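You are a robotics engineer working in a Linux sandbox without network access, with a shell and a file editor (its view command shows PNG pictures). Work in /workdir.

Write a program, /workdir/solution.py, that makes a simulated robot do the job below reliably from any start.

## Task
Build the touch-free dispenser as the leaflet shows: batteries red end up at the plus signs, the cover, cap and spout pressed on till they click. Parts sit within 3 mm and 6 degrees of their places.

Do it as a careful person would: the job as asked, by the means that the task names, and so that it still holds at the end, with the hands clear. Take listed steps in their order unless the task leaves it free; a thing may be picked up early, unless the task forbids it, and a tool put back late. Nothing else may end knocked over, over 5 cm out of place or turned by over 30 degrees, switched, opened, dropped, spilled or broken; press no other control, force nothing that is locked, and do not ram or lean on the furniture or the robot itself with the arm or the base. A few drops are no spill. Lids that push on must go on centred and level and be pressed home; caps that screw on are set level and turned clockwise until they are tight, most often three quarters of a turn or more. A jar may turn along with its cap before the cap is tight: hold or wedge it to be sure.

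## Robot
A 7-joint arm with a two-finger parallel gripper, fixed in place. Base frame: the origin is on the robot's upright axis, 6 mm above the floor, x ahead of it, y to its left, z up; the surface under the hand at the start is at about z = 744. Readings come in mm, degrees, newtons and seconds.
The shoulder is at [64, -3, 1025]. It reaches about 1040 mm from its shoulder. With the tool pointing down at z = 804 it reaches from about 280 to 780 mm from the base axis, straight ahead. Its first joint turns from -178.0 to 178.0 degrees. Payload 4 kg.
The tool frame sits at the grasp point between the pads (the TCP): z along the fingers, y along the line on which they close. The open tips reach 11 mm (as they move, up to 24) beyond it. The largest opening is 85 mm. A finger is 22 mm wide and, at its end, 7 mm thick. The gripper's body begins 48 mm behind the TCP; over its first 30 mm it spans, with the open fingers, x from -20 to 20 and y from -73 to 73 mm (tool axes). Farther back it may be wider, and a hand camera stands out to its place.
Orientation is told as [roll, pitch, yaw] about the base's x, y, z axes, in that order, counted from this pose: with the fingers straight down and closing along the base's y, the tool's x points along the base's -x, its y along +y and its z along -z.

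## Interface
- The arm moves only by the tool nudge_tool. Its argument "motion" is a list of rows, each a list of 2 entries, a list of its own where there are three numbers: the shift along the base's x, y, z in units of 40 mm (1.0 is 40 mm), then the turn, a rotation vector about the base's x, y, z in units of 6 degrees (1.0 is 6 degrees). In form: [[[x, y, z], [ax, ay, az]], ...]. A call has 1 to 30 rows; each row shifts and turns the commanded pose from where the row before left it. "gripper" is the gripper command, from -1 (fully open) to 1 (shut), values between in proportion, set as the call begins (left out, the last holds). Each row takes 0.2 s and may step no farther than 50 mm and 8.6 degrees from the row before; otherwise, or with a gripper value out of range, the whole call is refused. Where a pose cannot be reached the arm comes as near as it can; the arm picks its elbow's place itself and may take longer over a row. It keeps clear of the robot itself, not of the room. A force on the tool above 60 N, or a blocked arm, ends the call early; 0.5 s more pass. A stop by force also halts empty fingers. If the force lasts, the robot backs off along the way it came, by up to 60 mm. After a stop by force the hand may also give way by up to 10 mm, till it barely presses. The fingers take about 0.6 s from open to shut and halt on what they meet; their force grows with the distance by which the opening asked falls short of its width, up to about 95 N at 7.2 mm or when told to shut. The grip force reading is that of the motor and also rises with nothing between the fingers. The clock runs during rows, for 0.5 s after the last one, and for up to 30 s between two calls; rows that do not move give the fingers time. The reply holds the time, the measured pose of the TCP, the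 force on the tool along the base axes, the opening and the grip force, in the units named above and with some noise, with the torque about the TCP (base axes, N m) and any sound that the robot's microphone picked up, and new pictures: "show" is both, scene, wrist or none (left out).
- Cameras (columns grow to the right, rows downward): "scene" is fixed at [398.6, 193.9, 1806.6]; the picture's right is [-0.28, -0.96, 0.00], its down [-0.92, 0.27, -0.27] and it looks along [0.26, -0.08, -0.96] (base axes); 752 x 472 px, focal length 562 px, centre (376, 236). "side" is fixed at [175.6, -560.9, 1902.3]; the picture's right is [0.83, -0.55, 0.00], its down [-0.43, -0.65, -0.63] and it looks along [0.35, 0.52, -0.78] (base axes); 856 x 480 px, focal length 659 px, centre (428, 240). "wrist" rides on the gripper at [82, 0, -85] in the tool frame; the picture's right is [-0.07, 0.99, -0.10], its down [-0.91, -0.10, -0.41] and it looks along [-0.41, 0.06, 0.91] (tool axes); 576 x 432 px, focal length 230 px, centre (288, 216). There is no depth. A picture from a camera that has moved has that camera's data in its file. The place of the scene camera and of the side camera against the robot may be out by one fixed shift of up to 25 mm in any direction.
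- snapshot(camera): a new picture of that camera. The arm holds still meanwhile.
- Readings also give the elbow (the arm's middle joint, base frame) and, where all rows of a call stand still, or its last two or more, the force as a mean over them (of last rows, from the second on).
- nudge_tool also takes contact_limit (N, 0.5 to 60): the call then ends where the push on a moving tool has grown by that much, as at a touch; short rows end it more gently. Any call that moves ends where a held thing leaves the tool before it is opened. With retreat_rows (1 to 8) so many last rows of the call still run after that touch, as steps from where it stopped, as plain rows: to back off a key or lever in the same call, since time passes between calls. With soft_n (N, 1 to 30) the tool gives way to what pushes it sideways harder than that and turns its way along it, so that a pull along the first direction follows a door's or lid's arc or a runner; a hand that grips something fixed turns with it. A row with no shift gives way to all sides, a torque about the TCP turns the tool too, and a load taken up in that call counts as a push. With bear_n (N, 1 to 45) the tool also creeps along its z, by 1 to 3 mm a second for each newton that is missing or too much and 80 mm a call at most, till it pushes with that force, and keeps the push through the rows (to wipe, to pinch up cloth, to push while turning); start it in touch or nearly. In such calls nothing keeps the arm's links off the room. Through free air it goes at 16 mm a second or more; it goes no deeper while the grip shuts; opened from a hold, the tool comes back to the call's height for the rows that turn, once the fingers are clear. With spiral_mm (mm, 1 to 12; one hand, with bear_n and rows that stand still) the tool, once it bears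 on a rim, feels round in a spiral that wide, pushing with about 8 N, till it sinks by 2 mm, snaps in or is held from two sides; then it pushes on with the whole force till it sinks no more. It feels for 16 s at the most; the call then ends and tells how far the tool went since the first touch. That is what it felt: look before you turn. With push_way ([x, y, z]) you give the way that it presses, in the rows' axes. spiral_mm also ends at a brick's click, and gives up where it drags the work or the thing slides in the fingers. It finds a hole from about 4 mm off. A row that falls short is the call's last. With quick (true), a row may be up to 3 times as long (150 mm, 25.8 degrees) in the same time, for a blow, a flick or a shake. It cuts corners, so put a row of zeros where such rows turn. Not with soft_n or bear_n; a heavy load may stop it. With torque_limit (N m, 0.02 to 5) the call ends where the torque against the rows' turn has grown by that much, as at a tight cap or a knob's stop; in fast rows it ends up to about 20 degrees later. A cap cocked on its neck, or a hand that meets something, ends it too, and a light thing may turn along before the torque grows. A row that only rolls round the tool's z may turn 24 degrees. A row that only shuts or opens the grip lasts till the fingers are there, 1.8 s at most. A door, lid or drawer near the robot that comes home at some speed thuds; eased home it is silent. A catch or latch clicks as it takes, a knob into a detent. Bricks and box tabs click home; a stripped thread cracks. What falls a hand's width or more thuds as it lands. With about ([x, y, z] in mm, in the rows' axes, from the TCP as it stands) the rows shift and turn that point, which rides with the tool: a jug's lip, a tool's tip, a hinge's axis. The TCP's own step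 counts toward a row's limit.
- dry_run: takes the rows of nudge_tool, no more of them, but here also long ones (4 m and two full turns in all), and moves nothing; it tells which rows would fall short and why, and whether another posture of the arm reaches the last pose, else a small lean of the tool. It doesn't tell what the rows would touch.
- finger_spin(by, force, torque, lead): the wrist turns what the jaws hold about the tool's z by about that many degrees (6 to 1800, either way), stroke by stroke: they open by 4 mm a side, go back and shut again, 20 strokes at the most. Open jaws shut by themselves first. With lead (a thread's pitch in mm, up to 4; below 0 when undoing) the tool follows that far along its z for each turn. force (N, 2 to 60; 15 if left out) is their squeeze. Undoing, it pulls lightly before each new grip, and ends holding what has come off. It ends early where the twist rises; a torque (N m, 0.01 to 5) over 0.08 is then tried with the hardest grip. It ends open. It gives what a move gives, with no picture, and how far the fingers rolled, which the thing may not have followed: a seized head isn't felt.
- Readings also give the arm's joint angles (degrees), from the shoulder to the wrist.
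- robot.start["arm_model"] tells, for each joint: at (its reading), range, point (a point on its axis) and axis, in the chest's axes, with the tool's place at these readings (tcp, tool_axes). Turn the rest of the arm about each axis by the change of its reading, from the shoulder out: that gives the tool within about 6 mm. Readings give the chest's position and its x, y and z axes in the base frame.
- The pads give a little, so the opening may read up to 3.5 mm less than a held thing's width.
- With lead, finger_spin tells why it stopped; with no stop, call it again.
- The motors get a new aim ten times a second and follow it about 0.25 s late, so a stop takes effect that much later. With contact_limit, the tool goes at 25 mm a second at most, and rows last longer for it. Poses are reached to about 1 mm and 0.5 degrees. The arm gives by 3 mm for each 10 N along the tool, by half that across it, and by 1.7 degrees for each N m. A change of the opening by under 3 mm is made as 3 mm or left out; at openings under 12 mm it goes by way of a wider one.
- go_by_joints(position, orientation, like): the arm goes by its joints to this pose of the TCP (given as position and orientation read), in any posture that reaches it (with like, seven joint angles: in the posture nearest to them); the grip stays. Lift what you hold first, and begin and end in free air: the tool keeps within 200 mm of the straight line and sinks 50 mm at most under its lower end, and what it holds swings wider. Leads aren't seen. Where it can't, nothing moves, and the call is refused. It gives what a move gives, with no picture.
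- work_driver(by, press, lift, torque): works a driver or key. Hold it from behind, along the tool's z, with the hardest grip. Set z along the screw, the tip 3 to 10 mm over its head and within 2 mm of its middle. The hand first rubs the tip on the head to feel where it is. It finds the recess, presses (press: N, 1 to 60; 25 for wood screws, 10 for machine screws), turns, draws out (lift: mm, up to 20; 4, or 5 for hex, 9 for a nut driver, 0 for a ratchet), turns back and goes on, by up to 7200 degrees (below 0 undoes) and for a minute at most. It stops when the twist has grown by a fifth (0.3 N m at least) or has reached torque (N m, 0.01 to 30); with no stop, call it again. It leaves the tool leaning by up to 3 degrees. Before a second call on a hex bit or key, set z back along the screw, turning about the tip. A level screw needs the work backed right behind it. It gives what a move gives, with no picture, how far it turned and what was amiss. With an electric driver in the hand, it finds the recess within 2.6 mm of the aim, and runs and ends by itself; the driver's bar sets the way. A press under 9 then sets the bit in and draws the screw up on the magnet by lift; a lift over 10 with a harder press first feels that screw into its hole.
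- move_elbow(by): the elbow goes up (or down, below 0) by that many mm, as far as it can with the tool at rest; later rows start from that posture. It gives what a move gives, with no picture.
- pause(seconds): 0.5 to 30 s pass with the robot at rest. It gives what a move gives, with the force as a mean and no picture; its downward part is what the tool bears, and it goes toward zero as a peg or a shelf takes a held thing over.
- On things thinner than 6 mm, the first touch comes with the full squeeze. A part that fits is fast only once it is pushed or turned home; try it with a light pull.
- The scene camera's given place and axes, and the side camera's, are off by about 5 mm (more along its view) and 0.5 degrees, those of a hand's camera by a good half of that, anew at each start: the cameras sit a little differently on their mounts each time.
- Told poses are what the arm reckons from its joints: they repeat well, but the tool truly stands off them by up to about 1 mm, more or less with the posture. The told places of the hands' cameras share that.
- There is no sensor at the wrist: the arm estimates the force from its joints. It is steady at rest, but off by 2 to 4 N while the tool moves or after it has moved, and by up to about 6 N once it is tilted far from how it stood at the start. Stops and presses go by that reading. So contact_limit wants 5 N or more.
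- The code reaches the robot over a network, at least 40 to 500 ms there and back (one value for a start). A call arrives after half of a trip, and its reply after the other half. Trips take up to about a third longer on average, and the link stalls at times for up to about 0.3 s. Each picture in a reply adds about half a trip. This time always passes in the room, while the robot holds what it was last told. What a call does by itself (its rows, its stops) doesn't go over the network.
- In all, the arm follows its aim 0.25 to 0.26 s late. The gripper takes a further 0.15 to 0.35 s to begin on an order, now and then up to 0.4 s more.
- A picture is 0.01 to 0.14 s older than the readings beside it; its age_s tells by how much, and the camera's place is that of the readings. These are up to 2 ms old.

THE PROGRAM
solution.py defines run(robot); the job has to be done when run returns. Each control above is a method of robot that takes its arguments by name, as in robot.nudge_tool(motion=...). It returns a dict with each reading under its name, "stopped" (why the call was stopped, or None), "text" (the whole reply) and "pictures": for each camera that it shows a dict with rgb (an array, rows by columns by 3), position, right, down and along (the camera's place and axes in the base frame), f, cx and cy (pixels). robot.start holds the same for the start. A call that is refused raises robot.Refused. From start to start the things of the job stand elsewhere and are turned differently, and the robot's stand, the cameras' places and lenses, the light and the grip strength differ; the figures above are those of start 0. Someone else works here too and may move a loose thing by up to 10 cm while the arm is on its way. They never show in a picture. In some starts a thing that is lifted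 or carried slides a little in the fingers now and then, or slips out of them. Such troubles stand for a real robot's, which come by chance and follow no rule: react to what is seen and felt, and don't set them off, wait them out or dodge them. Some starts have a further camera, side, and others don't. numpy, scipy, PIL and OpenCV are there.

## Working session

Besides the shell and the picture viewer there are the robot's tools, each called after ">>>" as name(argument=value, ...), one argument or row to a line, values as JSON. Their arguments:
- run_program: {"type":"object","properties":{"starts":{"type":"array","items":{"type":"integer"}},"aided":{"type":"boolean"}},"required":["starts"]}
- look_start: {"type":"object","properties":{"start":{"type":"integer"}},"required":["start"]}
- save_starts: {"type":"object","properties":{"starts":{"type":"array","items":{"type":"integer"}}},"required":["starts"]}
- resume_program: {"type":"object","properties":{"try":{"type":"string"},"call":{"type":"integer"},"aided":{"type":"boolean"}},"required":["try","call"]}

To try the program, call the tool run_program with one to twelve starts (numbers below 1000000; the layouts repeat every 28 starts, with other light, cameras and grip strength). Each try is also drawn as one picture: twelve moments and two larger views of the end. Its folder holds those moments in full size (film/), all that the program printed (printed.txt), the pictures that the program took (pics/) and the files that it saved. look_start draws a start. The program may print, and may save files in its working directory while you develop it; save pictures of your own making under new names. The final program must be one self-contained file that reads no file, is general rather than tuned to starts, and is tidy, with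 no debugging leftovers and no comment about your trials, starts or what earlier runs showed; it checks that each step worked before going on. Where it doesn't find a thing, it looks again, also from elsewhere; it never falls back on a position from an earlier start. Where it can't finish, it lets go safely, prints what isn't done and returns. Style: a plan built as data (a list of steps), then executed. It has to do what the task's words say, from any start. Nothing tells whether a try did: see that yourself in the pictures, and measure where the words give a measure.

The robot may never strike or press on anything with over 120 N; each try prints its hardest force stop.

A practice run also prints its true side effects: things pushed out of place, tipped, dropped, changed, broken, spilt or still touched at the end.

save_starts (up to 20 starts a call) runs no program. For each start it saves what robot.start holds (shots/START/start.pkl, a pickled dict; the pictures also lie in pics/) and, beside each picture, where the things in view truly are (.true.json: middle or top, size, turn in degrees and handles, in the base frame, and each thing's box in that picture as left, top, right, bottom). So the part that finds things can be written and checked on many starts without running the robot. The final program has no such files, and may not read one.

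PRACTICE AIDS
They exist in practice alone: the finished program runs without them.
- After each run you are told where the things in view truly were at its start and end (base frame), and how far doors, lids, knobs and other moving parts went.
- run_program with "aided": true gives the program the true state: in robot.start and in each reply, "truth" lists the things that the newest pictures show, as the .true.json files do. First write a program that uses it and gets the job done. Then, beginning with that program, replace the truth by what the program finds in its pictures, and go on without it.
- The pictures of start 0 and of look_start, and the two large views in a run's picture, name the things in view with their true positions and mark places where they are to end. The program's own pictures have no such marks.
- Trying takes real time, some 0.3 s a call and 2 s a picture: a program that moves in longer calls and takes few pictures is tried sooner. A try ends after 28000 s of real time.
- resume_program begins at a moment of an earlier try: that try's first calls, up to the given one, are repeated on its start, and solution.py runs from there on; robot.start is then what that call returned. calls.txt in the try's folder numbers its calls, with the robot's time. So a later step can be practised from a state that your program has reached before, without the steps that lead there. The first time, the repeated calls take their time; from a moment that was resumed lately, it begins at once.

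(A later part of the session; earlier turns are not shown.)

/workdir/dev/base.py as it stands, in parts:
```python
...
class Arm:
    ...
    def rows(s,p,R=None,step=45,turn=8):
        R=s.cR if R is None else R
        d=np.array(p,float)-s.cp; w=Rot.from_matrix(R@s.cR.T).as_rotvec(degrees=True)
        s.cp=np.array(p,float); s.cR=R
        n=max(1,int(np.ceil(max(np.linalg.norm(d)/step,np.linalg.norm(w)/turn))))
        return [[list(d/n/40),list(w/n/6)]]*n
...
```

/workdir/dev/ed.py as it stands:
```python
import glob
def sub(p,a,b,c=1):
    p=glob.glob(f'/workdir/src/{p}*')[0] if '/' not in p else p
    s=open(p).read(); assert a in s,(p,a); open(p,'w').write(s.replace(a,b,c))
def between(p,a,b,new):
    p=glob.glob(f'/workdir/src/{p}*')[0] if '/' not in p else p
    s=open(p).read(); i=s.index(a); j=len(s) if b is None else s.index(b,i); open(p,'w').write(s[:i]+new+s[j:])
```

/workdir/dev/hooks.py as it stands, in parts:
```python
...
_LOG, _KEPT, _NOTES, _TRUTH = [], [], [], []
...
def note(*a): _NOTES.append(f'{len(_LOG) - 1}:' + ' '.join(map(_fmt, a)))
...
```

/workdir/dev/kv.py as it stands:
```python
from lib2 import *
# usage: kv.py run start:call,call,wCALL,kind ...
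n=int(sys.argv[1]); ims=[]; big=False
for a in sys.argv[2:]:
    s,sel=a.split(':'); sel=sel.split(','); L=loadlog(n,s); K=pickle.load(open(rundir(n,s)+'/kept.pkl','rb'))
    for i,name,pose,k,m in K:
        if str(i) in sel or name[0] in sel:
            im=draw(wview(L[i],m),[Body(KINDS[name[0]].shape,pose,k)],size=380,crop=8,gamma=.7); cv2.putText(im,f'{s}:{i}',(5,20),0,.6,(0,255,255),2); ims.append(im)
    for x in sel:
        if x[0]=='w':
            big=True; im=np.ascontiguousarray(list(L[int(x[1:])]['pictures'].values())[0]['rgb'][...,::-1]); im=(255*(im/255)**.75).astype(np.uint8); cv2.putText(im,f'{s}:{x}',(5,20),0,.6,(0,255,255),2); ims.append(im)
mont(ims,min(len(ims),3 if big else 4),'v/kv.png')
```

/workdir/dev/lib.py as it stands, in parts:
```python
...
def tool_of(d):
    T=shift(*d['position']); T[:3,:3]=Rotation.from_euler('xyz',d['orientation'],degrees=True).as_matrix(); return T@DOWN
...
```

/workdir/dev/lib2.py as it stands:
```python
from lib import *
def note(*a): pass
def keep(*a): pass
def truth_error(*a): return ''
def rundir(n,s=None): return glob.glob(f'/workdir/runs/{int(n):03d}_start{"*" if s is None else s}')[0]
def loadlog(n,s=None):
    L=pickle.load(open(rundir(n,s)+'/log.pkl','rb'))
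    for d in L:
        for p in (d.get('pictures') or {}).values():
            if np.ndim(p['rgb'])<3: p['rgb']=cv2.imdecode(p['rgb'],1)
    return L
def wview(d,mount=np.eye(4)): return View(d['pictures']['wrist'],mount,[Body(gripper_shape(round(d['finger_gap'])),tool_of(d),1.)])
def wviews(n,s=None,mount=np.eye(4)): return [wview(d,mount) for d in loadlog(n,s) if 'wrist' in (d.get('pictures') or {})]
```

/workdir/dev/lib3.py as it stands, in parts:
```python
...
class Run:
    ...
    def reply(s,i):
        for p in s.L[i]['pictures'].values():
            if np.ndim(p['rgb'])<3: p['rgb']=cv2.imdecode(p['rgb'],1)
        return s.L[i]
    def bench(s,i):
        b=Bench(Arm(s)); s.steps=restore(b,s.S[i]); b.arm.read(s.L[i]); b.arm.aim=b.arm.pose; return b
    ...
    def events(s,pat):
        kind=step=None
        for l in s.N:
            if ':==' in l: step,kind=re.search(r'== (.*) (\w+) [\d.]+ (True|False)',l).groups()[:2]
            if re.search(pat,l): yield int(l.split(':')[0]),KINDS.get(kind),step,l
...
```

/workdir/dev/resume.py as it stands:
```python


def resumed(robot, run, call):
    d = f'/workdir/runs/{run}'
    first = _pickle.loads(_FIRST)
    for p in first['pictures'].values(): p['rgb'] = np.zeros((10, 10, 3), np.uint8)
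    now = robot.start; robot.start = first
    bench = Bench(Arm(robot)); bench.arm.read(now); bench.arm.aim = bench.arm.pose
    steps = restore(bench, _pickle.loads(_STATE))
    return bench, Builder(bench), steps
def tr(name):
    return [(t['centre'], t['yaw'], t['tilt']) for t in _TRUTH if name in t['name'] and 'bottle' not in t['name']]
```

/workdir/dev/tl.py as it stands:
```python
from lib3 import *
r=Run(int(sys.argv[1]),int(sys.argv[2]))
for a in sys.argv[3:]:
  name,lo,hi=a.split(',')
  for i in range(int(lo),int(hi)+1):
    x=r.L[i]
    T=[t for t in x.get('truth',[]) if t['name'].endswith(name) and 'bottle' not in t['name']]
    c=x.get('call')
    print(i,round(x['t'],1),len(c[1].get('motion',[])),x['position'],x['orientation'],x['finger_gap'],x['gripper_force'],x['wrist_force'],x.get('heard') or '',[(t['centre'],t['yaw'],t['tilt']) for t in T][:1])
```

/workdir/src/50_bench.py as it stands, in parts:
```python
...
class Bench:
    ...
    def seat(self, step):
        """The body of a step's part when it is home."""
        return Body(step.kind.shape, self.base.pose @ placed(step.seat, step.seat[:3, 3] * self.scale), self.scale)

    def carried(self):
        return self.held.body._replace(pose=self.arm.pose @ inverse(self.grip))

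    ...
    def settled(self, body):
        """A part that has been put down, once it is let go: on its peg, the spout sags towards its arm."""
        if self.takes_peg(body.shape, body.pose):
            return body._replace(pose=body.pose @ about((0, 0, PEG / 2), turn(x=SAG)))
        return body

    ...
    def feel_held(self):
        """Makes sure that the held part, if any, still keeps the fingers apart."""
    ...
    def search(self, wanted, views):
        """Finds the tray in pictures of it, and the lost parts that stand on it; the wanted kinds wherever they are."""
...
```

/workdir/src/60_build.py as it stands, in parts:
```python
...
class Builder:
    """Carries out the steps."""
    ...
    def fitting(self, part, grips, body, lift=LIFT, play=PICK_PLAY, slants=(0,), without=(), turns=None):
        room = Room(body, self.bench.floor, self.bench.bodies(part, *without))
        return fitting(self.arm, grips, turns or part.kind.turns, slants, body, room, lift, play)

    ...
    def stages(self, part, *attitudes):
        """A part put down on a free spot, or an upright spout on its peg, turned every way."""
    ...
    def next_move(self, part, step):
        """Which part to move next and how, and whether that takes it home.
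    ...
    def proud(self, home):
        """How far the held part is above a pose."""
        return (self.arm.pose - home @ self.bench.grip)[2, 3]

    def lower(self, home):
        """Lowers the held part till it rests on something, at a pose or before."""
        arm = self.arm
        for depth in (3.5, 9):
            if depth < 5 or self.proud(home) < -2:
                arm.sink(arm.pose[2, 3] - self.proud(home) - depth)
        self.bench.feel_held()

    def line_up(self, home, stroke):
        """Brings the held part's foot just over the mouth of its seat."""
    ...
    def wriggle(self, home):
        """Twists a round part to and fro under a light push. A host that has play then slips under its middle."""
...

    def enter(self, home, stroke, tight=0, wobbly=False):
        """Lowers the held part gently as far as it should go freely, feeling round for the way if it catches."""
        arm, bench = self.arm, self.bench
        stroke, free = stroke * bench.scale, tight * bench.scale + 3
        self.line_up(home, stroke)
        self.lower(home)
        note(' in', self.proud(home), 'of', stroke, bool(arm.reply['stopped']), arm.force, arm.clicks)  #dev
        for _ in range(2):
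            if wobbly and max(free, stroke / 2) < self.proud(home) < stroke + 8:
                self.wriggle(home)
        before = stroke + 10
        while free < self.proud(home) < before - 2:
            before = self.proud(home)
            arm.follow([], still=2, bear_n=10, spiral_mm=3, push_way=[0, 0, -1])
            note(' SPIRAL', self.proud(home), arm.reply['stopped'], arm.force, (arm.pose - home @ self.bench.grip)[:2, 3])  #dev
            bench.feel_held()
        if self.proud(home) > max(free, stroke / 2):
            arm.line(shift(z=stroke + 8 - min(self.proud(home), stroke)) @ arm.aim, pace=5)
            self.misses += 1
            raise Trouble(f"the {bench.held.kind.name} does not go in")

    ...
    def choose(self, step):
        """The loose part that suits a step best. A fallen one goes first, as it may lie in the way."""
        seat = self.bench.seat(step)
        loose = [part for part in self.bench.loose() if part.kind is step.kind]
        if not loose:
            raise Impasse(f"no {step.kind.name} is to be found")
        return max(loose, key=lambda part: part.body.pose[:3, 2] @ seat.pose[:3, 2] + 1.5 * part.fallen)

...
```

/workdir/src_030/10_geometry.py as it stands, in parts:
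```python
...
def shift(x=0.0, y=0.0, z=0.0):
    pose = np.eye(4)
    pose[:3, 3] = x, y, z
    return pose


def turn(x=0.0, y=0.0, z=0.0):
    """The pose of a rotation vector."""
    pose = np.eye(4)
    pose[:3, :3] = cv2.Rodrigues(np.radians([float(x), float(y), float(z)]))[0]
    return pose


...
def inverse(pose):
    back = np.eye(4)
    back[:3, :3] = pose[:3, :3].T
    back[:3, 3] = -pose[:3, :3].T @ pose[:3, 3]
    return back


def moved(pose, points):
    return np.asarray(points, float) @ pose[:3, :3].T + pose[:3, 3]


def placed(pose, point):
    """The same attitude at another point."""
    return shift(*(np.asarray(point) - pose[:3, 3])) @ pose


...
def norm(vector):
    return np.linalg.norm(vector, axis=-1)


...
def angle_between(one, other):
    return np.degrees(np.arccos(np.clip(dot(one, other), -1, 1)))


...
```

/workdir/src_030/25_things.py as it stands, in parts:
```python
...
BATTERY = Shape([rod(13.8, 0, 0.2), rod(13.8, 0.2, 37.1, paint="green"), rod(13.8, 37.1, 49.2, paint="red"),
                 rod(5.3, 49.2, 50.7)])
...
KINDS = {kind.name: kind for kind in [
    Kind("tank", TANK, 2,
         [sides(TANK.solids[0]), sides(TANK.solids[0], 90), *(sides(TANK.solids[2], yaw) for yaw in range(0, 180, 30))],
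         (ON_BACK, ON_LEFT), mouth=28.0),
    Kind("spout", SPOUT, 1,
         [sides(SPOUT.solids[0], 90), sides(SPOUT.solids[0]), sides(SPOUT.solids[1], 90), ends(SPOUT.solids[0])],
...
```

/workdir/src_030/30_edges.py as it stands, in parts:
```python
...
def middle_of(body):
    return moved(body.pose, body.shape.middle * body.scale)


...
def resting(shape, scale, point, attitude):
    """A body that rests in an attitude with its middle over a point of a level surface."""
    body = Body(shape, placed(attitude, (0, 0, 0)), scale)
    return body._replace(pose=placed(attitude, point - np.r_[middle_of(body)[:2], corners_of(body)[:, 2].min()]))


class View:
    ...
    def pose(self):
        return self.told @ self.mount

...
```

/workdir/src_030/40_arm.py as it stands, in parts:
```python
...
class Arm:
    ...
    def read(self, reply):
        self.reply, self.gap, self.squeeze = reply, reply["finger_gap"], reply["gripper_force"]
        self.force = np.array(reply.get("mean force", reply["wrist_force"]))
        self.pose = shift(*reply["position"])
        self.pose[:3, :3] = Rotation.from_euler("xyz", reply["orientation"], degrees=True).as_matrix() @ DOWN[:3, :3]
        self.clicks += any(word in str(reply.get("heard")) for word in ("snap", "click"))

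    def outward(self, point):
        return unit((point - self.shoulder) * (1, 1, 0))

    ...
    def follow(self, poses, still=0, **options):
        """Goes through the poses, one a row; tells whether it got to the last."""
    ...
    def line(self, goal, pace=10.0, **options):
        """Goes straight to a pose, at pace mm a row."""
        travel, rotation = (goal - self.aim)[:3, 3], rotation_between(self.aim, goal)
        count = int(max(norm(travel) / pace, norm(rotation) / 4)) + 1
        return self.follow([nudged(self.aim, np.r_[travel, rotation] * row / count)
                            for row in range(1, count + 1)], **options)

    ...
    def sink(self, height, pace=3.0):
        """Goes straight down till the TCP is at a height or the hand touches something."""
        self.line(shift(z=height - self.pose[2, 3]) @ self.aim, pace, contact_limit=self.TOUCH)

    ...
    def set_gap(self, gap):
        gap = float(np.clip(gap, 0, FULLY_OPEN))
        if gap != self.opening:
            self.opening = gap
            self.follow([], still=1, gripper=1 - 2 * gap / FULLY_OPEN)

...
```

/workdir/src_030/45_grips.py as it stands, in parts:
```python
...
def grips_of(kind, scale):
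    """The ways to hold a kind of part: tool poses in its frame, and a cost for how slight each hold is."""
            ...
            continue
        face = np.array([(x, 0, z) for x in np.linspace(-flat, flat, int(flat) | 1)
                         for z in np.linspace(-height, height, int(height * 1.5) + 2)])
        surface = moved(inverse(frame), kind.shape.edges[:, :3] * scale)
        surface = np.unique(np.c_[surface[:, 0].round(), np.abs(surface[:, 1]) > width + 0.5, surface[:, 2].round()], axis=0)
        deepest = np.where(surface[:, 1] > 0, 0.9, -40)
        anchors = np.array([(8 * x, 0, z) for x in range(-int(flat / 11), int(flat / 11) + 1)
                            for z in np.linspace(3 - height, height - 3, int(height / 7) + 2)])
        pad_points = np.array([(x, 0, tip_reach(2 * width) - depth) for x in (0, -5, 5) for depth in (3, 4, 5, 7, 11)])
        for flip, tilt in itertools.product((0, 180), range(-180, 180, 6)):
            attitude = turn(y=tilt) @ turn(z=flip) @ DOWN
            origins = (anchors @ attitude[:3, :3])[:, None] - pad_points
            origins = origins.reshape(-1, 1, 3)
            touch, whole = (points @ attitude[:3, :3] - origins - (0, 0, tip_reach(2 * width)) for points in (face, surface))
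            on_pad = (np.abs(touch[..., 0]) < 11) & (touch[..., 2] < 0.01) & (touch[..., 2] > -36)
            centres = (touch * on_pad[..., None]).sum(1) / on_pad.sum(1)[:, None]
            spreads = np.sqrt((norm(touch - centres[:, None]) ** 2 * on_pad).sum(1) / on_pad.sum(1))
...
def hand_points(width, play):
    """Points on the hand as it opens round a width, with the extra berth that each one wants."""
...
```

View /workdir/v/kv.png

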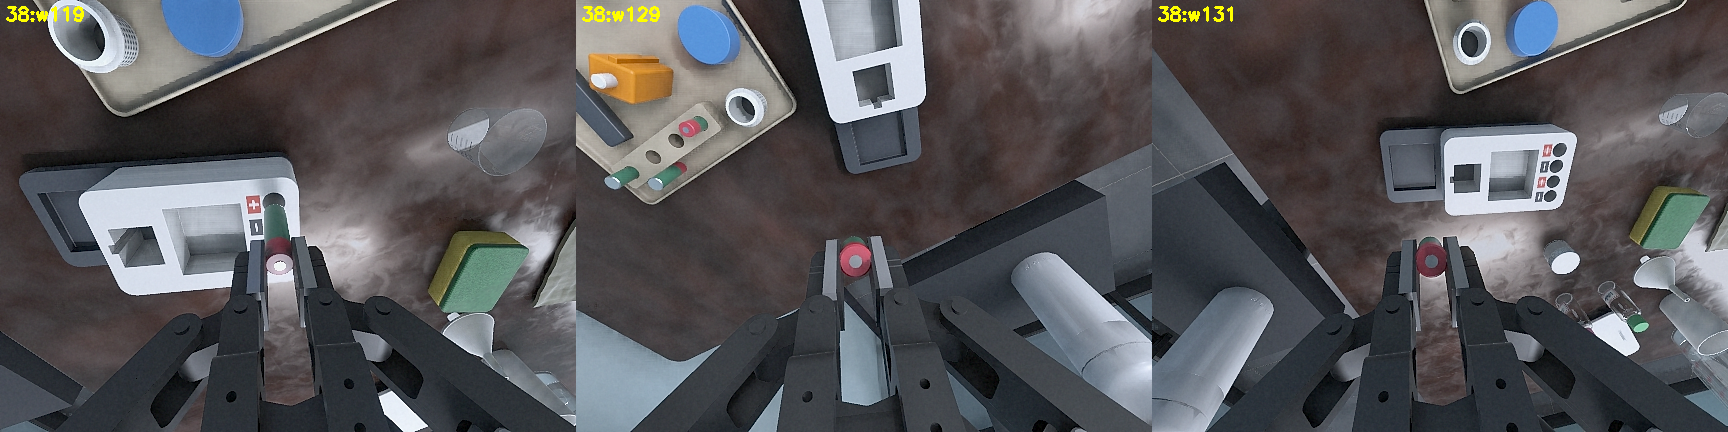

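```bash
cd /workdir && export OMP_NUM_THREADS=1 PYTHONPATH=$PYTHONPATH:dev; python - <<'E'
import glob,re,collections
tot=collections.Counter(); rows=collections.defaultdict(list)
for d in sorted(glob.glob('runs/0[23]*')):
    if int(d[5:8])<22: continue
    try: N=open(d+'/notes.txt').read().split('\n')
    except OSError: continue
    kind=None; cur=None; F=0
    for l in N:
        m=re.search(r'== (.*) (\w+) [\d.]+ (True|False)',l)
        if m: kind=m[2]
        if ': grip ' in l: F=float(l.split()[3])
        if ': in ' in l: tot[kind]+=1; w=l.split(); cur=[d[5:].replace('_start',':'),f'F{F:.0f}',f'{float(w[2])-float(w[4]):+.1f}']
        if 'SPIRAL' in l or 'WRIGGLE' in l:
            if len(cur)==3: rows[kind].append(cur)
            cur.append(l.split()[1][0]+'%.0f'%float(l.split()[2])+'('+','.join('%.1f'%float(x) for x in re.findall(r'\[(.*?)\]',l)[-1].split())+')')
print(tot)
for k,v in rows.items():
    print(k)
    for c in v: print('  ',' '.join(c))
E
```

```text
Counter({'battery': 180, 'cover': 48, 'tank': 43, 'spout': 43, 'grille': 42, 'pump': 40, 'cap': 37, 'strainer': 35})
pump
   023:10 F37 -3.5 S27(-0.5,0.5)
   023:18 F20 -2.4 S29(1.0,-0.1)
   023:19 F52 -1.2 S30(-1.1,-0.2)
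   023:4 F45 -2.6 S29(-0.6,0.3)
   029:35 F29 -2.5 S31(-2.1,1.1)
   031:112 F43 -2.5 S33(0.4,0.2)
   031:116 F75 -2.9 S20(0.2,-0.3)
   031:119 F79 -3.3 S31(-0.7,1.0)
   031:122 F47 -3.6 S28(0.5,0.1)
   032:124 F41 -3.3 S32(-1.3,-1.1)
   032:130 F49 -0.3 S28(0.4,-0.1)
cap
   023:10 F37 -2.5 W1(1.1,0.4)
   023:20 F60 -2.6 W1(0.2,0.3)
   023:3 F28 -3.2 W-0(0.9,-0.0)
   028:26 F88 -2.3 W13(0.4,-0.8) W13(0.5,-0.6) S13(1.1,-3.6)
   028:26 F88 -2.1 W13(0.6,-0.5) W13(0.4,-0.6) S13(1.0,-4.1)
   031:112 F62 -1.5 W2(0.8,-0.2)
   031:116 F76 -2.7 W1(0.1,0.2)
   032:118 F56 -2.6 W0(0.3,-0.1)
   032:134 F45 -1.9 W1(0.4,-0.2)
tank
   023:12 F51 -22.6 S3(-0.7,0.1)
   030:38 F38 -9.8 S15(-0.8,-0.5)
   030:38 F38 -10.4 S15(-2.0,0.8)
   030:38 F38 -11.1 S14(-0.8,-2.6)
   030:38 F38 -10.4 S14(-3.8,0.2)
   030:38 F38 -10.6 S14(0.2,-0.6)
   031:118 F28 +21.9 S41(-6.1,11.3)
   032:131 F39 -1.3 S-0(0.1,0.3)
spout
   023:14 F53 -1.3 S-1(-4.2,0.8)
   031:116 F74 -1.4 S-1(-3.1,2.2)
   031:117 F31 -2.3 S-1(-2.4,-3.0)
   031:122 F47 -2.7 S1(-1.6,-1.2)
   032:125 F20 -4.1 S-5(-4.1,0.3)
   032:133 F23 -2.5 S-1(-0.1,-1.7)
battery
   023:18 F21 -0.6 S-0(0.2,-0.2)
   023:9 F39 -0.8 S-0(-1.5,2.9)
   028:24 F42 +0.4 S33(2.9,1.9) S-0(1.6,1.4)
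   028:26 F44 -0.3 S1(0.3,0.4)
   029:27 F61 +13.9 S54(1.6,-3.2)
   029:27 F61 +14.1 S55(1.3,-1.4)
   029:27 F61 +14.0 S55(1.0,-0.8)
   029:27 F61 +13.8 S53(-1.9,-3.5)
   029:27 F61 +12.2 S41(1.5,-8.9) S41(1.6,-16.8)
   029:27 F61 +11.1 S41(1.8,-5.3) S41(4.0,-8.1)
   030:36 F56 -1.2 S0(0.1,0.9)
   030:38 F40 +0.9 S39(1.2,1.5) S35(1.3,2.6) S32(-0.4,3.5) S29(0.2,4.8) S29(2.0,3.2)
   030:38 F40 +0.3 S-0(-3.2,-6.0)
   031:116 F29 +0.9 S1(-1.2,-1.8)
   032:127 F59 +0.2 S0(0.1,1.5)
   032:129 F48 -0.8 S-0(2.2,-0.8)
strainer
   023:6 F55 -18.2 S0(-3.2,1.3)
   031:114 F35 -17.5 S-0(-2.0,0.4)
cover
   030:38 F39 +0.6 S11(1.4,-2.7)
   030:38 F39 +1.2 S13(0.5,-2.9)
   030:38 F39 +1.4 S13(0.8,-2.7)
   030:38 F39 +0.9 S13(0.5,-2.5)
   030:38 F39 +0.9 S12(1.5,-2.9)
   030:38 F39 +1.3 S13(0.1,-3.0)
   030:38 F39 +1.2 S13(0.9,-2.8)
```

```bash
cd /workdir && export OMP_NUM_THREADS=1 PYTHONPATH=$PYTHONPATH:dev; cat dev/rs.py; ls dev/t*.py; sed -n 119,123p runs/030_start38/calls.txt | cut -c1-160; head -20 $(ls -t dev/t[0-9a-z]*.py | grep -v tl.py | head -1)
```

```text
import sys,pickle,glob
run,call,test=sys.argv[1:4]
L=pickle.load(open(f'runs/{run}/log.pkl','rb')); S=pickle.load(open(f'runs/{run}/states.pkl','rb'))
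f=L[0]
for p in f['pictures'].values(): p['rgb']=None
s=''.join(open(x).read() for x in sorted(glob.glob('src/*.py'))+['dev/hooks.py','dev/resume.py'])
s+=f'\n_FIRST={pickle.dumps(f)!r}\n_STATE={pickle.dumps(S[min(int(call)+1,max(S))])!r}\n'+open(test).read()+f'\ndef _run(robot): test(robot,*resumed(robot,"{run}",{call}))\n'
open('solution.py','w').write(s)
dev/t1.py
dev/t2.py
dev/t_cap.py
dev/t_cap2.py
dev/t_cap3.py
dev/t_cap4.py
dev/t_drop.py
dev/t_flip.py
dev/tl.py
119 393.2 s nudge_tool
120 395.1 s nudge_tool
121 396.6 s nudge_tool
122 414.1 s nudge_tool
123 431.0 s nudge_tool
def test(robot,bench,builder,steps):
    arm=bench.arm; step=steps['spout']; part=[p for p in bench.parts if p.kind is step.kind][0]; seat=bench.seat(step)
    Builder.HARDEST=19
    try: builder.confirm(part,step,False)
    except Trouble as t: print(t)
    persist(robot,'s',lambda:builder.attempt(step),5)
    Builder.HARDEST=52
    print(persist(robot,'s',lambda:builder.attempt(step),5))
```

```bash
cd /workdir && export OMP_NUM_THREADS=1 PYTHONPATH=$PYTHONPATH:dev; cat dev/resume.py; cat > dev/t_rim.py <<'E'
def test(robot,bench,builder,steps):
    arm=bench.arm; step=steps['battery 1']; seat=bench.seat(step); stroke=40*bench.scale
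    home=placed(bench.carried().pose,seat.pose[:3,3]); home=shift(.5,1.0,0)@home; tool=home@bench.grip
    def T():
        t=min((t for t in _TRUTH if t['name']=='battery'),key=lambda t:norm(np.array(t['centre'])-middle_of(bench.carried())))
        return f"tilt{t['tilt']} up{t['centre'][2]-middle_of(bench.carried())[2]:.0f}"
    def spiral(n,w=3):
        arm.follow([],still=2,bear_n=n,spiral_mm=w,push_way=[0,0,-1])
    def wrig(): builder.wriggle(home)
    ways=WAYS(spiral,wrig)
    for name,way in ways:
        for off in OFFS:
            o=tool[:3,:3]@np.r_[off,0]
            builder.line_up(shift(*o[:2])@home,stroke)
            arm.sink(tool[2,3]+stroke-6,pace=PACE); p=builder.proud(home); t0=arm.reply['t']; out=f'{name} {off} touch {p-stroke:.1f} {T()}'
            if p>stroke-3:
                for k in range(2):
                    way(); out+=f' | {builder.proud(home):.0f} {T()} {arm.reply["t"]-t0:.0f}s'
                    if builder.proud(home)<stroke-12: break
            print(out)
            if builder.proud(home)>stroke-4.5 and p>stroke-3:
                arm.line(shift(z=8)@arm.aim); builder.line_up(home,stroke); arm.sink(tool[2,3]+stroke-6,pace=1); spiral(6)
                if builder.proud(home)>stroke-12: print('stuck'); return
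            builder.lower(home); w=arm.opening; arm.set_gap(bench.width+7); arm.line(tool,still=2); arm.line(shift(*(tool-arm.pose)[:3,3])@arm.aim,still=2); arm.set_gap(w); arm.follow([],still=2)
            bench.grip=inverse(home)@arm.pose; arm.line(shift(z=stroke+6)@arm.aim,pace=6)
E
cp dev/t_rim.py /tmp/t.py; cat >> /tmp/t.py <<'E'
PACE=1; OFFS=[(1.6,0),(-1.6,0),(0,1.6),(2.2,-1.5),(-2.5,1)]
def WAYS(spiral,wrig): return [('s4',lambda:spiral(4)),('s6',lambda:spiral(6)),('s10',lambda:spiral(10))]
E
python dev/rs.py 030_start38 120 /tmp/t.py
```

```text
def resumed(robot, run, call):
    d = f'/workdir/runs/{run}'
    first = _pickle.loads(_FIRST)
    for p in first['pictures'].values(): p['rgb'] = np.zeros((10, 10, 3), np.uint8)
    now = robot.start; robot.start = first
    bench = Bench(Arm(robot)); bench.arm.read(now); bench.arm.aim = bench.arm.pose
    steps = restore(bench, _pickle.loads(_STATE))
    return bench, Builder(bench), steps
def tr(name):
    return [(t['centre'], t['yaw'], t['tilt']) for t in _TRUTH if name in t['name'] and 'bottle' not in t['name']]
```

>>> resume_program(
  try="030_start38",
  call=120,
  aided=true,
)

```text
start 38: the program ran to its end; ended at 835 s after 198 calls; force stops 0; side effects: td cell2 is still touched; picture: runs/033_start38/film.png
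truly, at the start (base frame, mm): dispenser base middle [503.0, 102.0, 781.0], turned -109.0 degrees; battery middle [557.0, 389.0, 782.0], turned 33.0 degrees; battery middle [533.0, 354.0, 782.0], turned -22.0 degrees; battery middle [555.0, 318.0, 782.0], turned 43.0 degrees; battery middle [554.0, 282.0, 782.0], turned -142.0 degrees; drip grille middle [716.0, 276.0, 764.0], turned -102.0 degrees; pump cartridge middle [614.0, 293.0, 793.0], turned 34.0 degrees; soap tank middle [713.0, 384.0, 807.0], turned 8.0 degrees; tank strainer middle [541.0, 228.0, 776.0], turned -136.0 degrees; battery cover middle [628.0, 372.0, 763.0], turned 170.0 degrees; tank cap middle [605.0, 217.0, 769.0], turned 1.0 degrees; dispenser spout middle [709.0, 217.0, 791.0], turned -91.0 degrees; dispenser parts tray middle [644.0, 303.0, 765.0], turned -91.0 degrees
truly, at the end (base frame, mm): dispenser base middle [503.0, 102.0, 781.0], turned -109.0 degrees; battery middle [557.0, 389.0, 782.0], turned 33.0 degrees; battery middle [533.0, 354.0, 782.0], turned -22.0 degrees; battery middle [592.0, 78.0, 866.0], turned 161.0 degrees; battery middle [554.0, 282.0, 782.0], turned -142.0 degrees; drip grille middle [716.0, 275.0, 764.0], turned -102.0 degrees; pump cartridge middle [614.0, 293.0, 793.0], turned 34.0 degrees; soap tank middle [736.0, 364.0, 807.0], turned 7.0 degrees; tank strainer middle [541.0, 228.0, 776.0], turned -136.0 degrees; battery cover middle [627.0, 372.0, 763.0], turned 170.0 degrees; tank cap middle [605.0, 217.0, 769.0], turned 1.0 degrees; dispenser spout middle [709.0, 217.0, 790.0], turned -91.0 degrees; dosing cup middle [774.0, 66.0, 775.0], turned -87.0 degrees; jar lid middle [595.0, -100.0, 780.0], turned -36.0 degrees; travel jar middle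 [595.0, -100.0, 767.0], turned -36.0 degrees; dispenser parts tray middle [644.0, 303.0, 765.0], turned -91.0 degrees
truly, parts that move: white spray button slides from 0 (shut) to 5 (open) mm: -0 at the start, -0 to -0 on the way, -0 at the end; blue spray button slides from 0 (shut) to 5 (open) mm: -0 at the start, -0 to -0 on the way, -0 at the end
s4 (1.6, 0) touch -5.9 tilt1 up-1
s4 (-1.6, 0) touch -0.4 tilt2 up0 | -0 tilt3 up1 13s
s4 (0, 1.6) touch -0.1 tilt0 up-0 | 0 tilt1 up-0 9s
s4 (2.2, -1.5) touch 0.0 tilt0 up-0 | 39 tilt3 up2 17s | 38 tilt2 up3 34s
s4 (-2.5, 1) touch -0.5 tilt2 up0 | 38 tilt5 up3 17s | 12 tilt5 up4 30s
s6 (1.6, 0) touch -6.1 tilt0 up-0
s6 (-1.6, 0) touch -6.8 tilt1 up-0
s6 (0, 1.6) touch 0.1 tilt0 up-0 | -0 tilt2 up2 13s
s6 (2.2, -1.5) touch -0.2 tilt1 up0 | 38 tilt3 up4 17s | 35 tilt4 up7 34s
s6 (-2.5, 1) touch -5.8 tilt90 up23
s10 (1.6, 0) touch -6.4 tilt90 up22
s10 (-1.6, 0) touch -5.4 tilt90 up22
s10 (0, 1.6) touch -6.0 tilt90 up22
s10 (2.2, -1.5) touch -5.2 tilt90 up22
s10 (-2.5, 1) touch -5.8 tilt90 up22
```

```bash
cd /workdir && export OMP_NUM_THREADS=1 PYTHONPATH=$PYTHONPATH:dev; cat > /tmp/e1.py <<'E'
from ed import *
sub('60','''    def enter(self, home, stroke''','''    def dab(self, home, stroke):
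        """Feels for the mouth of a seat by light touches in widening rings; dragged, a slim part swings in the pads."""
        arm = self.arm
        spots = [radius * turn(z=360 * number / count)[:2, 0]
                 for radius, count in ((0, 1), (1.4, 6), (2.7, 12)) for number in range(count)]
        for spot in spots:
            self.line_up(shift(*spot) @ home, stroke)
            arm.sink(arm.pose[2, 3] - 10, pace=1)
            note(' dab', spot, self.proud(home) - stroke, bool(arm.reply['stopped']))  #dev
            self.bench.feel_held()
            if not stroke - 5 < self.proud(home) < stroke + 2.5:
                break

    def enter(self, home, stroke''')
sub('60','''        self.line_up(home, stroke)
        self.lower(home)
''','''        if bench.held.kind.shape is BATTERY:
            self.dab(home, stroke)
        else:
            self.line_up(home, stroke)
        self.lower(home)
''')
E
python /tmp/e1.py; python - <<'E'
s=open('/workdir/dev/t_rim.py').read()
i=s.index("            builder.line_up(shift(*o"); j=s.index("            builder.lower(home); w=")
s=s[:i]+'''            t0=arm.reply['t']; n0=len(_NOTES); builder.dab(shift(*o[:2])@home,stroke)
            print(off,sum('dab' in l for l in _NOTES[n0:]),f'{builder.proud(home)-stroke:.1f} {T()} {arm.reply["t"]-t0:.0f}s')
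            if builder.proud(home)>stroke-5: return
'''+s[j:]+'''
OFFS=[(1.6,0),(-1.6,0),(0,1.6),(2.2,-1.5),(-2.5,1),(0,-1.6),(1,2.5),(-3,0),(-1,-1.2),(3,0.5),(-1.5,-2),(1,1)]
def WAYS(a,b): return [('dab',None)]
'''
open('/tmp/t.py','w').write(s)
E
python dev/rs.py 030_start38 120 /tmp/t.py
```

```text
(no output)
```

>>> resume_program(
  try="030_start38",
  call=120,
  aided=true,
)

```text
start 38: the program ran to its end; ended at 657 s after 168 calls; force stops 0; side effects: td cell2 is still touched; picture: runs/034_start38/film.png
truly, at the start (base frame, mm): dispenser base middle [503.0, 102.0, 781.0], turned -109.0 degrees; battery middle [557.0, 389.0, 782.0], turned 33.0 degrees; battery middle [533.0, 354.0, 782.0], turned -22.0 degrees; battery middle [555.0, 318.0, 782.0], turned 43.0 degrees; battery middle [554.0, 282.0, 782.0], turned -142.0 degrees; drip grille middle [716.0, 276.0, 764.0], turned -102.0 degrees; pump cartridge middle [614.0, 293.0, 793.0], turned 34.0 degrees; soap tank middle [713.0, 384.0, 807.0], turned 8.0 degrees; tank strainer middle [541.0, 228.0, 776.0], turned -136.0 degrees; battery cover middle [628.0, 372.0, 763.0], turned 170.0 degrees; tank cap middle [605.0, 217.0, 769.0], turned 1.0 degrees; dispenser spout middle [709.0, 217.0, 791.0], turned -91.0 degrees; dispenser parts tray middle [644.0, 303.0, 765.0], turned -91.0 degrees
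truly, at the end (base frame, mm): dispenser base middle [503.0, 102.0, 781.0], turned -109.0 degrees; battery middle [557.0, 389.0, 782.0], turned 33.0 degrees; battery middle [533.0, 354.0, 782.0], turned -22.0 degrees; battery middle [600.0, 91.0, 839.0], turned 173.0 degrees; battery middle [554.0, 282.0, 782.0], turned -142.0 degrees; drip grille middle [716.0, 275.0, 764.0], turned -102.0 degrees; pump cartridge middle [614.0, 293.0, 793.0], turned 34.0 degrees; soap tank middle [736.0, 364.0, 807.0], turned 7.0 degrees; tank strainer middle [541.0, 228.0, 776.0], turned -136.0 degrees; battery cover middle [627.0, 372.0, 763.0], turned 170.0 degrees; tank cap middle [605.0, 217.0, 769.0], turned 1.0 degrees; dispenser spout middle [709.0, 217.0, 790.0], turned -91.0 degrees; dosing cup middle [774.0, 66.0, 775.0], turned -87.0 degrees; jar lid middle [595.0, -100.0, 780.0], turned -36.0 degrees; travel jar middle [595.0, -100.0, 767.0], turned -36.0 degrees; dispenser parts tray middle [644.0, 303.0, 765.0], turned -91.0 degrees
(1.6, 0) 1 -7.0 tilt1 up-1 9s
(-1.6, 0) 1 -5.6 tilt1 up0 5s
(0, 1.6) 4 -6.7 tilt0 up-0 33s
(2.2, -1.5) 7 -7.1 tilt1 up0 44s
(-2.5, 1) 19 -1.4 tilt13 up2 120s
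```

```bash
cd /workdir && export OMP_NUM_THREADS=1 PYTHONPATH=$PYTHONPATH:dev; python - <<'E'
from lib3 import *
d=rundir(34,38); L=pickle.load(open(d+'/log.pkl','rb')); N=open(d+'/notes.txt').read().split('\n')
print(tool_of(L[5])[:3,:2].T.round(2))
for l in N:
    if ' dab' in l:
        i=int(l.split(':')[0]); t=min((t for t in L[i]['truth'] if t['name']=='battery'),key=lambda t:-t['centre'][2]); print(l,L[i]['position'],t['centre'],t['tilt'],L[i]['wrist_force'],L[i]['gripper_force'])
E
```

```text
[[ 0.33  0.95  0.  ]
 [ 0.95 -0.33  0.  ]]
6: dab [0.00 0.00] -7.01 False [600.1, 100.3, 871.1] [599.0, 99.0, 830.0] 1 [-0.7, 1.9, -0.3] 39.5
16: dab [0.00 0.00] -5.57 False [599.1, 98.3, 872.7] [599.0, 98.0, 833.0] 1 [1.0, 0.0, 0.0] 27.2
29: dab [0.00 0.00] -0.07 True [601.1, 99.4, 878.4] [601.0, 99.0, 838.0] 0 [-0.2, 0.6, 0.1] 26.8
35: dab [1.40 0.00] 0.03 True [602.5, 99.0, 878.5] [602.0, 99.0, 838.0] 0 [1.6, 0.9, 1.3] 26.3
41: dab [0.70 1.21] -0.07 True [601.4, 100.6, 878.4] [601.0, 100.0, 838.0] 0 [0.7, 1.3, -0.2] 26.5
47: dab [-0.70 1.21] -6.67 False [599.9, 99.8, 871.8] [600.0, 99.0, 831.0] 0 [0.0, 0.4, 0.4] 26.1
60: dab [0.00 0.00] 0.03 True [599.1, 101.7, 878.2] [599.0, 101.0, 838.0] 0 [0.4, 0.4, 0.2] 26.2
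62: dab [1.40 0.00] -0.17 True [600.6, 102.1, 878.0] [600.0, 101.0, 838.0] 0 [-0.7, 0.5, -0.5] 26.6
68: dab [0.70 1.21] -0.07 True [599.6, 103.7, 878.1] [599.0, 103.0, 838.0] 0 [0.1, 0.8, 1.0] 26.3
71: dab [-0.70 1.21] 0.03 True [597.9, 102.9, 878.2] [597.0, 102.0, 838.0] 0 [-0.8, 1.6, 0.9] 26.4
73: dab [-1.40 0.00] -0.37 True [598.0, 101.8, 877.8] [597.0, 101.0, 838.0] 1 [0.4, 0.4, -1.1] 26.6
77: dab [-0.70 -1.21] -0.37 True [598.6, 101.3, 877.8] [598.0, 100.0, 838.0] 2 [0.0, 0.0, 1.0] 26.6
83: dab [0.70 -1.21] -7.07 False [600.2, 100.7, 871.1] [600.0, 100.0, 831.0] 1 [0.0, 0.3, 1.2] 26.4
93: dab [0.00 0.00] -0.27 True [599.3, 96.3, 877.5] [599.0, 96.0, 838.0] 2 [0.3, 1.0, -0.1] 26.1
95: dab [1.40 0.00] -0.07 True [601.2, 97.3, 877.7] [600.0, 96.0, 838.0] 3 [-1.0, 1.4, 0.3] 26.8
98: dab [0.70 1.21] -0.47 True [600.4, 98.9, 877.3] [599.0, 97.0, 838.0] 3 [0.3, 0.3, -0.2] 26.1
102: dab [-0.70 1.21] -0.77 True [599.7, 98.9, 877.0] [599.0, 97.0, 838.0] 5 [-0.2, -0.1, -0.4] 26.0
108: dab [-1.40 0.00] -0.77 True [598.5, 97.2, 877.0] [597.0, 95.0, 838.0] 6 [-0.4, 1.5, -1.0] 26.7
114: dab [-0.70 -1.21] -0.47 True [598.8, 95.3, 877.3] [598.0, 93.0, 838.0] 6 [-0.8, 0.8, 0.4] 26.1
116: dab [0.70 -1.21] -0.67 True [600.7, 96.1, 877.1] [599.0, 93.0, 838.0] 8 [-1.5, 0.7, -0.3] 26.1
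118: dab [2.70 0.00] -0.37 True [601.7, 96.7, 877.4] [601.0, 94.0, 838.0] 7 [0.6, -0.3, 0.0] 26.6
121: dab [2.34 1.35] -0.57 True [601.4, 98.1, 877.2] [600.0, 95.0, 838.0] 8 [-1.0, 0.2, 0.4] 26.5
127: dab [1.35 2.34] -1.07 True [601.6, 99.9, 876.7] [600.0, 97.0, 838.0] 9 [-1.6, -1.5, 0.1] 26.5
131: dab [0.00 2.70] -1.47 True [599.2, 100.0, 876.3] [598.0, 97.0, 838.0] 9 [1.3, 0.5, 0.2] 26.4
137: dab [-1.35 2.34] -1.37 True [598.2, 99.2, 876.4] [597.0, 96.0, 838.0] 9 [-0.1, 0.0, -0.1] 25.9
140: dab [-2.34 1.35] -1.27 True [597.5, 98.9, 876.5] [596.0, 95.0, 838.0] 11 [-0.1, -0.6, -0.8] 26.4
146: dab [-2.70 0.00] -1.07 True [596.9, 98.0, 876.7] [596.0, 94.0, 838.0] 11 [-0.2, -0.7, 0.8] 25.9
152: dab [-2.34 -1.35] -0.77 True [598.2, 95.6, 877.0] [597.0, 92.0, 838.0] 11 [-0.5, 0.4, -0.8] 26.6
158: dab [-1.35 -2.34] -0.77 True [598.9, 94.9, 877.0] [597.0, 90.0, 839.0] 13 [1.2, 0.2, -0.9] 26.2
160: dab [-0.00 -2.70] -0.77 True [599.4, 94.1, 877.0] [598.0, 90.0, 839.0] 12 [0.4, -0.5, 0.4] 26.1
162: dab [1.35 -2.34] -0.97 True [601.5, 94.7, 876.8] [600.0, 90.0, 839.0] 12 [-1.2, 1.7, 0.5] 26.3
168: dab [2.34 -1.35] -1.37 True [601.9, 96.2, 876.4] [600.0, 91.0, 839.0] 13 [0.0, 1.1, -0.4] 26.6
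```

```bash
cd /workdir && export OMP_NUM_THREADS=1 PYTHONPATH=$PYTHONPATH:dev; python - <<'E'
from ed import *
sub('60','while free < self.proud(home) < before - 2:','while free < self.proud(home) < before - 5:')
sub('60','before = stroke + 10','before = stroke + 12')
E
cat > dev/pl.py <<'E'
from lib3 import *
# every kind in every fall attitude on the open bench: chain of planned moves till home
r=Run(int(sys.argv[1]),int(sys.argv[2])); rng=np.random.default_rng(1)
for name in sys.argv[3:]:
  i=[e[0] for e in r.events(':==') if e[2]==name][0]
  for fi in range(len(KINDS[name.split()[0]].falls)):
   for trial in range(2):
    b=r.bench(i); B=Builder(b); step=r.steps[name]; part=B.choose(step); arm=b.arm
    between=(middle_of(b.base)+middle_of(b.tray))/2; spot=np.r_[(between-230*arm.outward(between))[:2],b.floor]; b.free_spot=lambda:spot
    part.body=resting(part.kind.shape,b.scale,spot+50*arm.outward(spot),turn(z=rng.uniform(0,360))@part.kind.falls[fi]); out=''; t=time.time()
    for k in range(5):
        try: p,m,home=B.next_move(part,step)
        except Trouble as e: out+=' NONE'; break
        out+=f' c{m.cost:.0f}'+('H' if home else f'>t{angle_between(m.target[:3,2],(0,0,1)):.0f}')
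        if home: break
        p.body=b.settled(p.body._replace(pose=m.target))
    print(name,fi,out,f'{time.time()-t:.0f}s',flush=True)
E
python dev/pl.py 32 128 strainer cap cover spout > /tmp/a.txt 2>&1 & python dev/pl.py 32 128 tank pump grille "battery 2" > /tmp/b.txt 2>&1; wait; paste /tmp/a.txt /tmp/b.txt | expand -t 55
```

```text
Still running in the background as job /tmp/bash_jobs.1000/61487bfc4e47 (pid 10803).
```

```bash
sleep 200; paste /tmp/a.txt /tmp/b.txt | expand -t 55
```

```text
strainer 0  c42>t84 c41>t84 c41>t84 c41>t84 c41>t84 215s                                                      tank 0  c11>t90 c10>t0 c1H 43s
strainer 0  c42>t84 c41>t84 c41>t84 c41>t84 c41>t84 184s                                                      tank 0  c11>t0 c1H 11s
strainer 1  c41>t180 c41>t180 c41>t180 c41>t180 c41>t180 40s                                                  tank 1  c19>t0 c1H 9s
strainer 1  c41>t180 c41>t180 c41>t180 c41>t180 c41>t180 41s                                                  tank 1  c12>t0 c1H 10s
cap 0  c11>t90 c11>t0 c1H 100s                         pump 0  c11>t90 c11>t0 c1H 25s
cap 0  c11>t90 c11>t0 c1H 95s                          pump 0  c15>t0 c1H 6s
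cap 1  c24>t90 c12>t0 c1H 13s                          pump 1  c11>t0 c1H 6s
cap 1  c24>t90 c12>t0 c1H 13s                          pump 1  c13>t0 c1H 6s
cover 0  c13>t0 c2H 11s                                pump 2  c12>t90 c11>t0 c1H 20s
cover 0  c13>t90 c12>t0 c2H 40s                        pump 2  c13>t0 c1H 6s
cover 1  c20>t90 c12>t0 c2H 28s                        pump 3  c13>t0 c1H 6s
                                                       pump 3  c11>t0 c1H 6s
                                                       pump 4  c12>t0 c1H 6s
                                                       pump 4  c14>t90 c12>t0 c1H 19s
                                                       grille 0  c11>t90 c13>t0 c4H 35s
                                                       grille 0  c12>t90 c13>t0 c4H 33s
                                                       grille 1  c12>t90 c13>t0 c4H 27s
                                                       grille 1  c17>t0 c4H 5s
                                                       grille 2  c27>t90 c17>t0 c4H 15s
                                                       grille 2  c28>t90 c17>t0 c4H 15s
                                                       battery 2 0  c19>t90 c17>t180 c5H 12s
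                                                       battery 2 0  c18>t90 c17>t180 c5H 13s
```

```bash
cd /workdir && export OMP_NUM_THREADS=1 PYTHONPATH=$PYTHONPATH:dev; cat > /tmp/g.py <<'E'
from lib3 import *
g=grips_of(KINDS['strainer'],1.0); tilt=np.round(angle_between(g.poses[:,:3,2],(0,0,-1))).astype(int)
print(len(tilt))
for w in np.unique(g.widths):
    print(w,{int(t):round(float(g.costs[(tilt==t)&(g.widths==w)].min()),1) for t in np.unique(tilt[g.widths==w])})
E
python /tmp/g.py; sleep 100; tail -n +12 /tmp/a.txt; python dev/kv.py 30 31:w689
```

```text
8272
28.6 {42: 2.5, 48: 1.2, 54: 1.0, 60: 0.7, 66: 0.7, 72: 0.7, 78: 0.8, 84: 0.9, 90: 1.1, 96: 0.9, 102: 0.8, 108: 0.7, 114: 0.7, 120: 0.6, 126: 0.5, 132: 0.5, 138: 0.4, 144: 0.4, 150: 0.4, 156: 0.5, 162: 0.5, 168: 0.4, 174: 0.4, 180: 0.4}
28.8 {0: 5.6, 6: 6.2}
39.8 {90: 0.5}
cover 1  c26>t90 c14>t0 c2H 24s
cover 2  c24>t90 c14>t0 c2H 23s
cover 2  c23>t90 c14>t0 c2H 21s
spout 0  c13>t0 c2H 6s
spout 0  c13>t90 c11>t0 c2H 17s
spout 1  c12>t0 c2H 5s
spout 1  c14>t0 c2H 5s
spout 2  c6>t0 c3H 5s
spout 2  c6>t0 c2H 5s
```

View /workdir/v/kv.png

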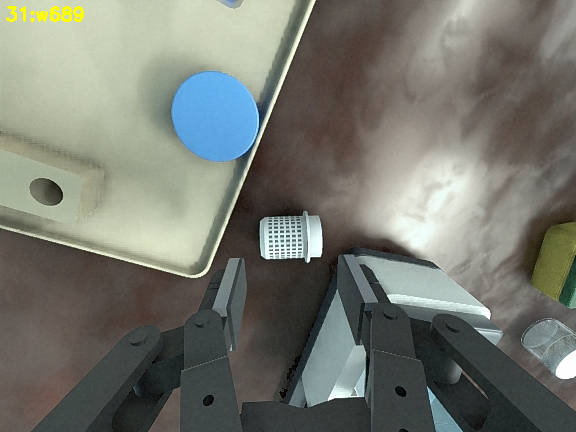

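```bash
cd /workdir && export OMP_NUM_THREADS=1 PYTHONPATH=$PYTHONPATH:dev; cat > /tmp/g.py <<'E'
from lib3 import *
r=Run(32,128); name='strainer'; i=[e[0] for e in r.events(':==') if e[2]==name][0]
b=r.bench(i); B=Builder(b); step=r.steps[name]; part=B.choose(step); arm=b.arm
between=(middle_of(b.base)+middle_of(b.tray))/2; spot=np.r_[(between-230*arm.outward(between))[:2],b.floor]; b.free_spot=lambda:spot
def show(g):
    tilt=np.round(angle_between(g.poses[:,:3,2],(0,0,-1))).astype(int)
    for w in np.unique(g.widths): print('  ',round(w,1),{int(t):round(float(g.costs[(tilt==t)&(g.widths==w)].min()),1) for t in np.unique(tilt[g.widths==w])})
every=grips_of(part.kind,b.scale); st=B.stages(part,b.seat(step).pose)[0]
up=B.fitting(part,every,st); print('upright'); show(up)
tilt=np.round(angle_between(every.poses[:,:3,2],(0,0,-1))).astype(int)
for t in (48,54,60,66,72,78):
    k=np.flatnonzero((tilt==t)); pts,_=hand_points(every.widths[k[0]],10.)
    low=[(moved(every.poses[j],pts)[:,2].min().round(1),every.costs[j].round(1)) for j in k]; print(t,sorted(low)[-1])
E
python /tmp/g.py; tail -n 2 /tmp/a.txt
```

```text
upright
   28.9 {0: 6.0, 6: 6.4}
48 (np.float64(-3.0), np.float64(2.8))
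54 (np.float64(-3.8), np.float64(3.0))
60 (np.float64(-3.8), np.float64(1.0))
66 (np.float64(-0.3), np.float64(2.0))
72 (np.float64(-9.2), np.float64(4.4))
78 (np.float64(-21.6), np.float64(5.0))
spout 2  c6>t0 c3H 5s
spout 2  c6>t0 c2H 5s
```

```bash
cd /workdir && export OMP_NUM_THREADS=1 PYTHONPATH=$PYTHONPATH:dev; kill -- -$(cat /tmp/bash_jobs.1000/61487bfc4e47/pid) 2>/dev/null; tail -n 2 /tmp/a.txt; python - <<'E'
from ed import *
sub('45','for x in (0, -5, 5) for depth in (3, 4, 5, 7, 11)])','for x in (0, -4.5, 4.5, -8.5, 8.5) for depth in (3, 4, 5, 7, 11)])')
E
python /tmp/g.py
```

```text
spout 2  c6>t0 c2H 5s
spout 3  c27>t90 c15>t0 c2H 18s
upright
   28.7 {54: 12.8}
   28.9 {0: 6.0, 6: 6.4, 12: 7.3, 18: 7.8, 24: 8.4, 30: 9.1, 36: 10.0, 42: 11.1, 48: 12.3, 54: 12.6, 60: 16.2, 72: 21.0}
48 (np.float64(33.0), np.float64(7.8))
54 (np.float64(33.1), np.float64(8.2))
60 (np.float64(32.7), np.float64(9.0))
66 (np.float64(-0.0), np.float64(7.9))
72 (np.float64(20.9), np.float64(8.6))
78 (np.float64(9.1), np.float64(8.8))
```

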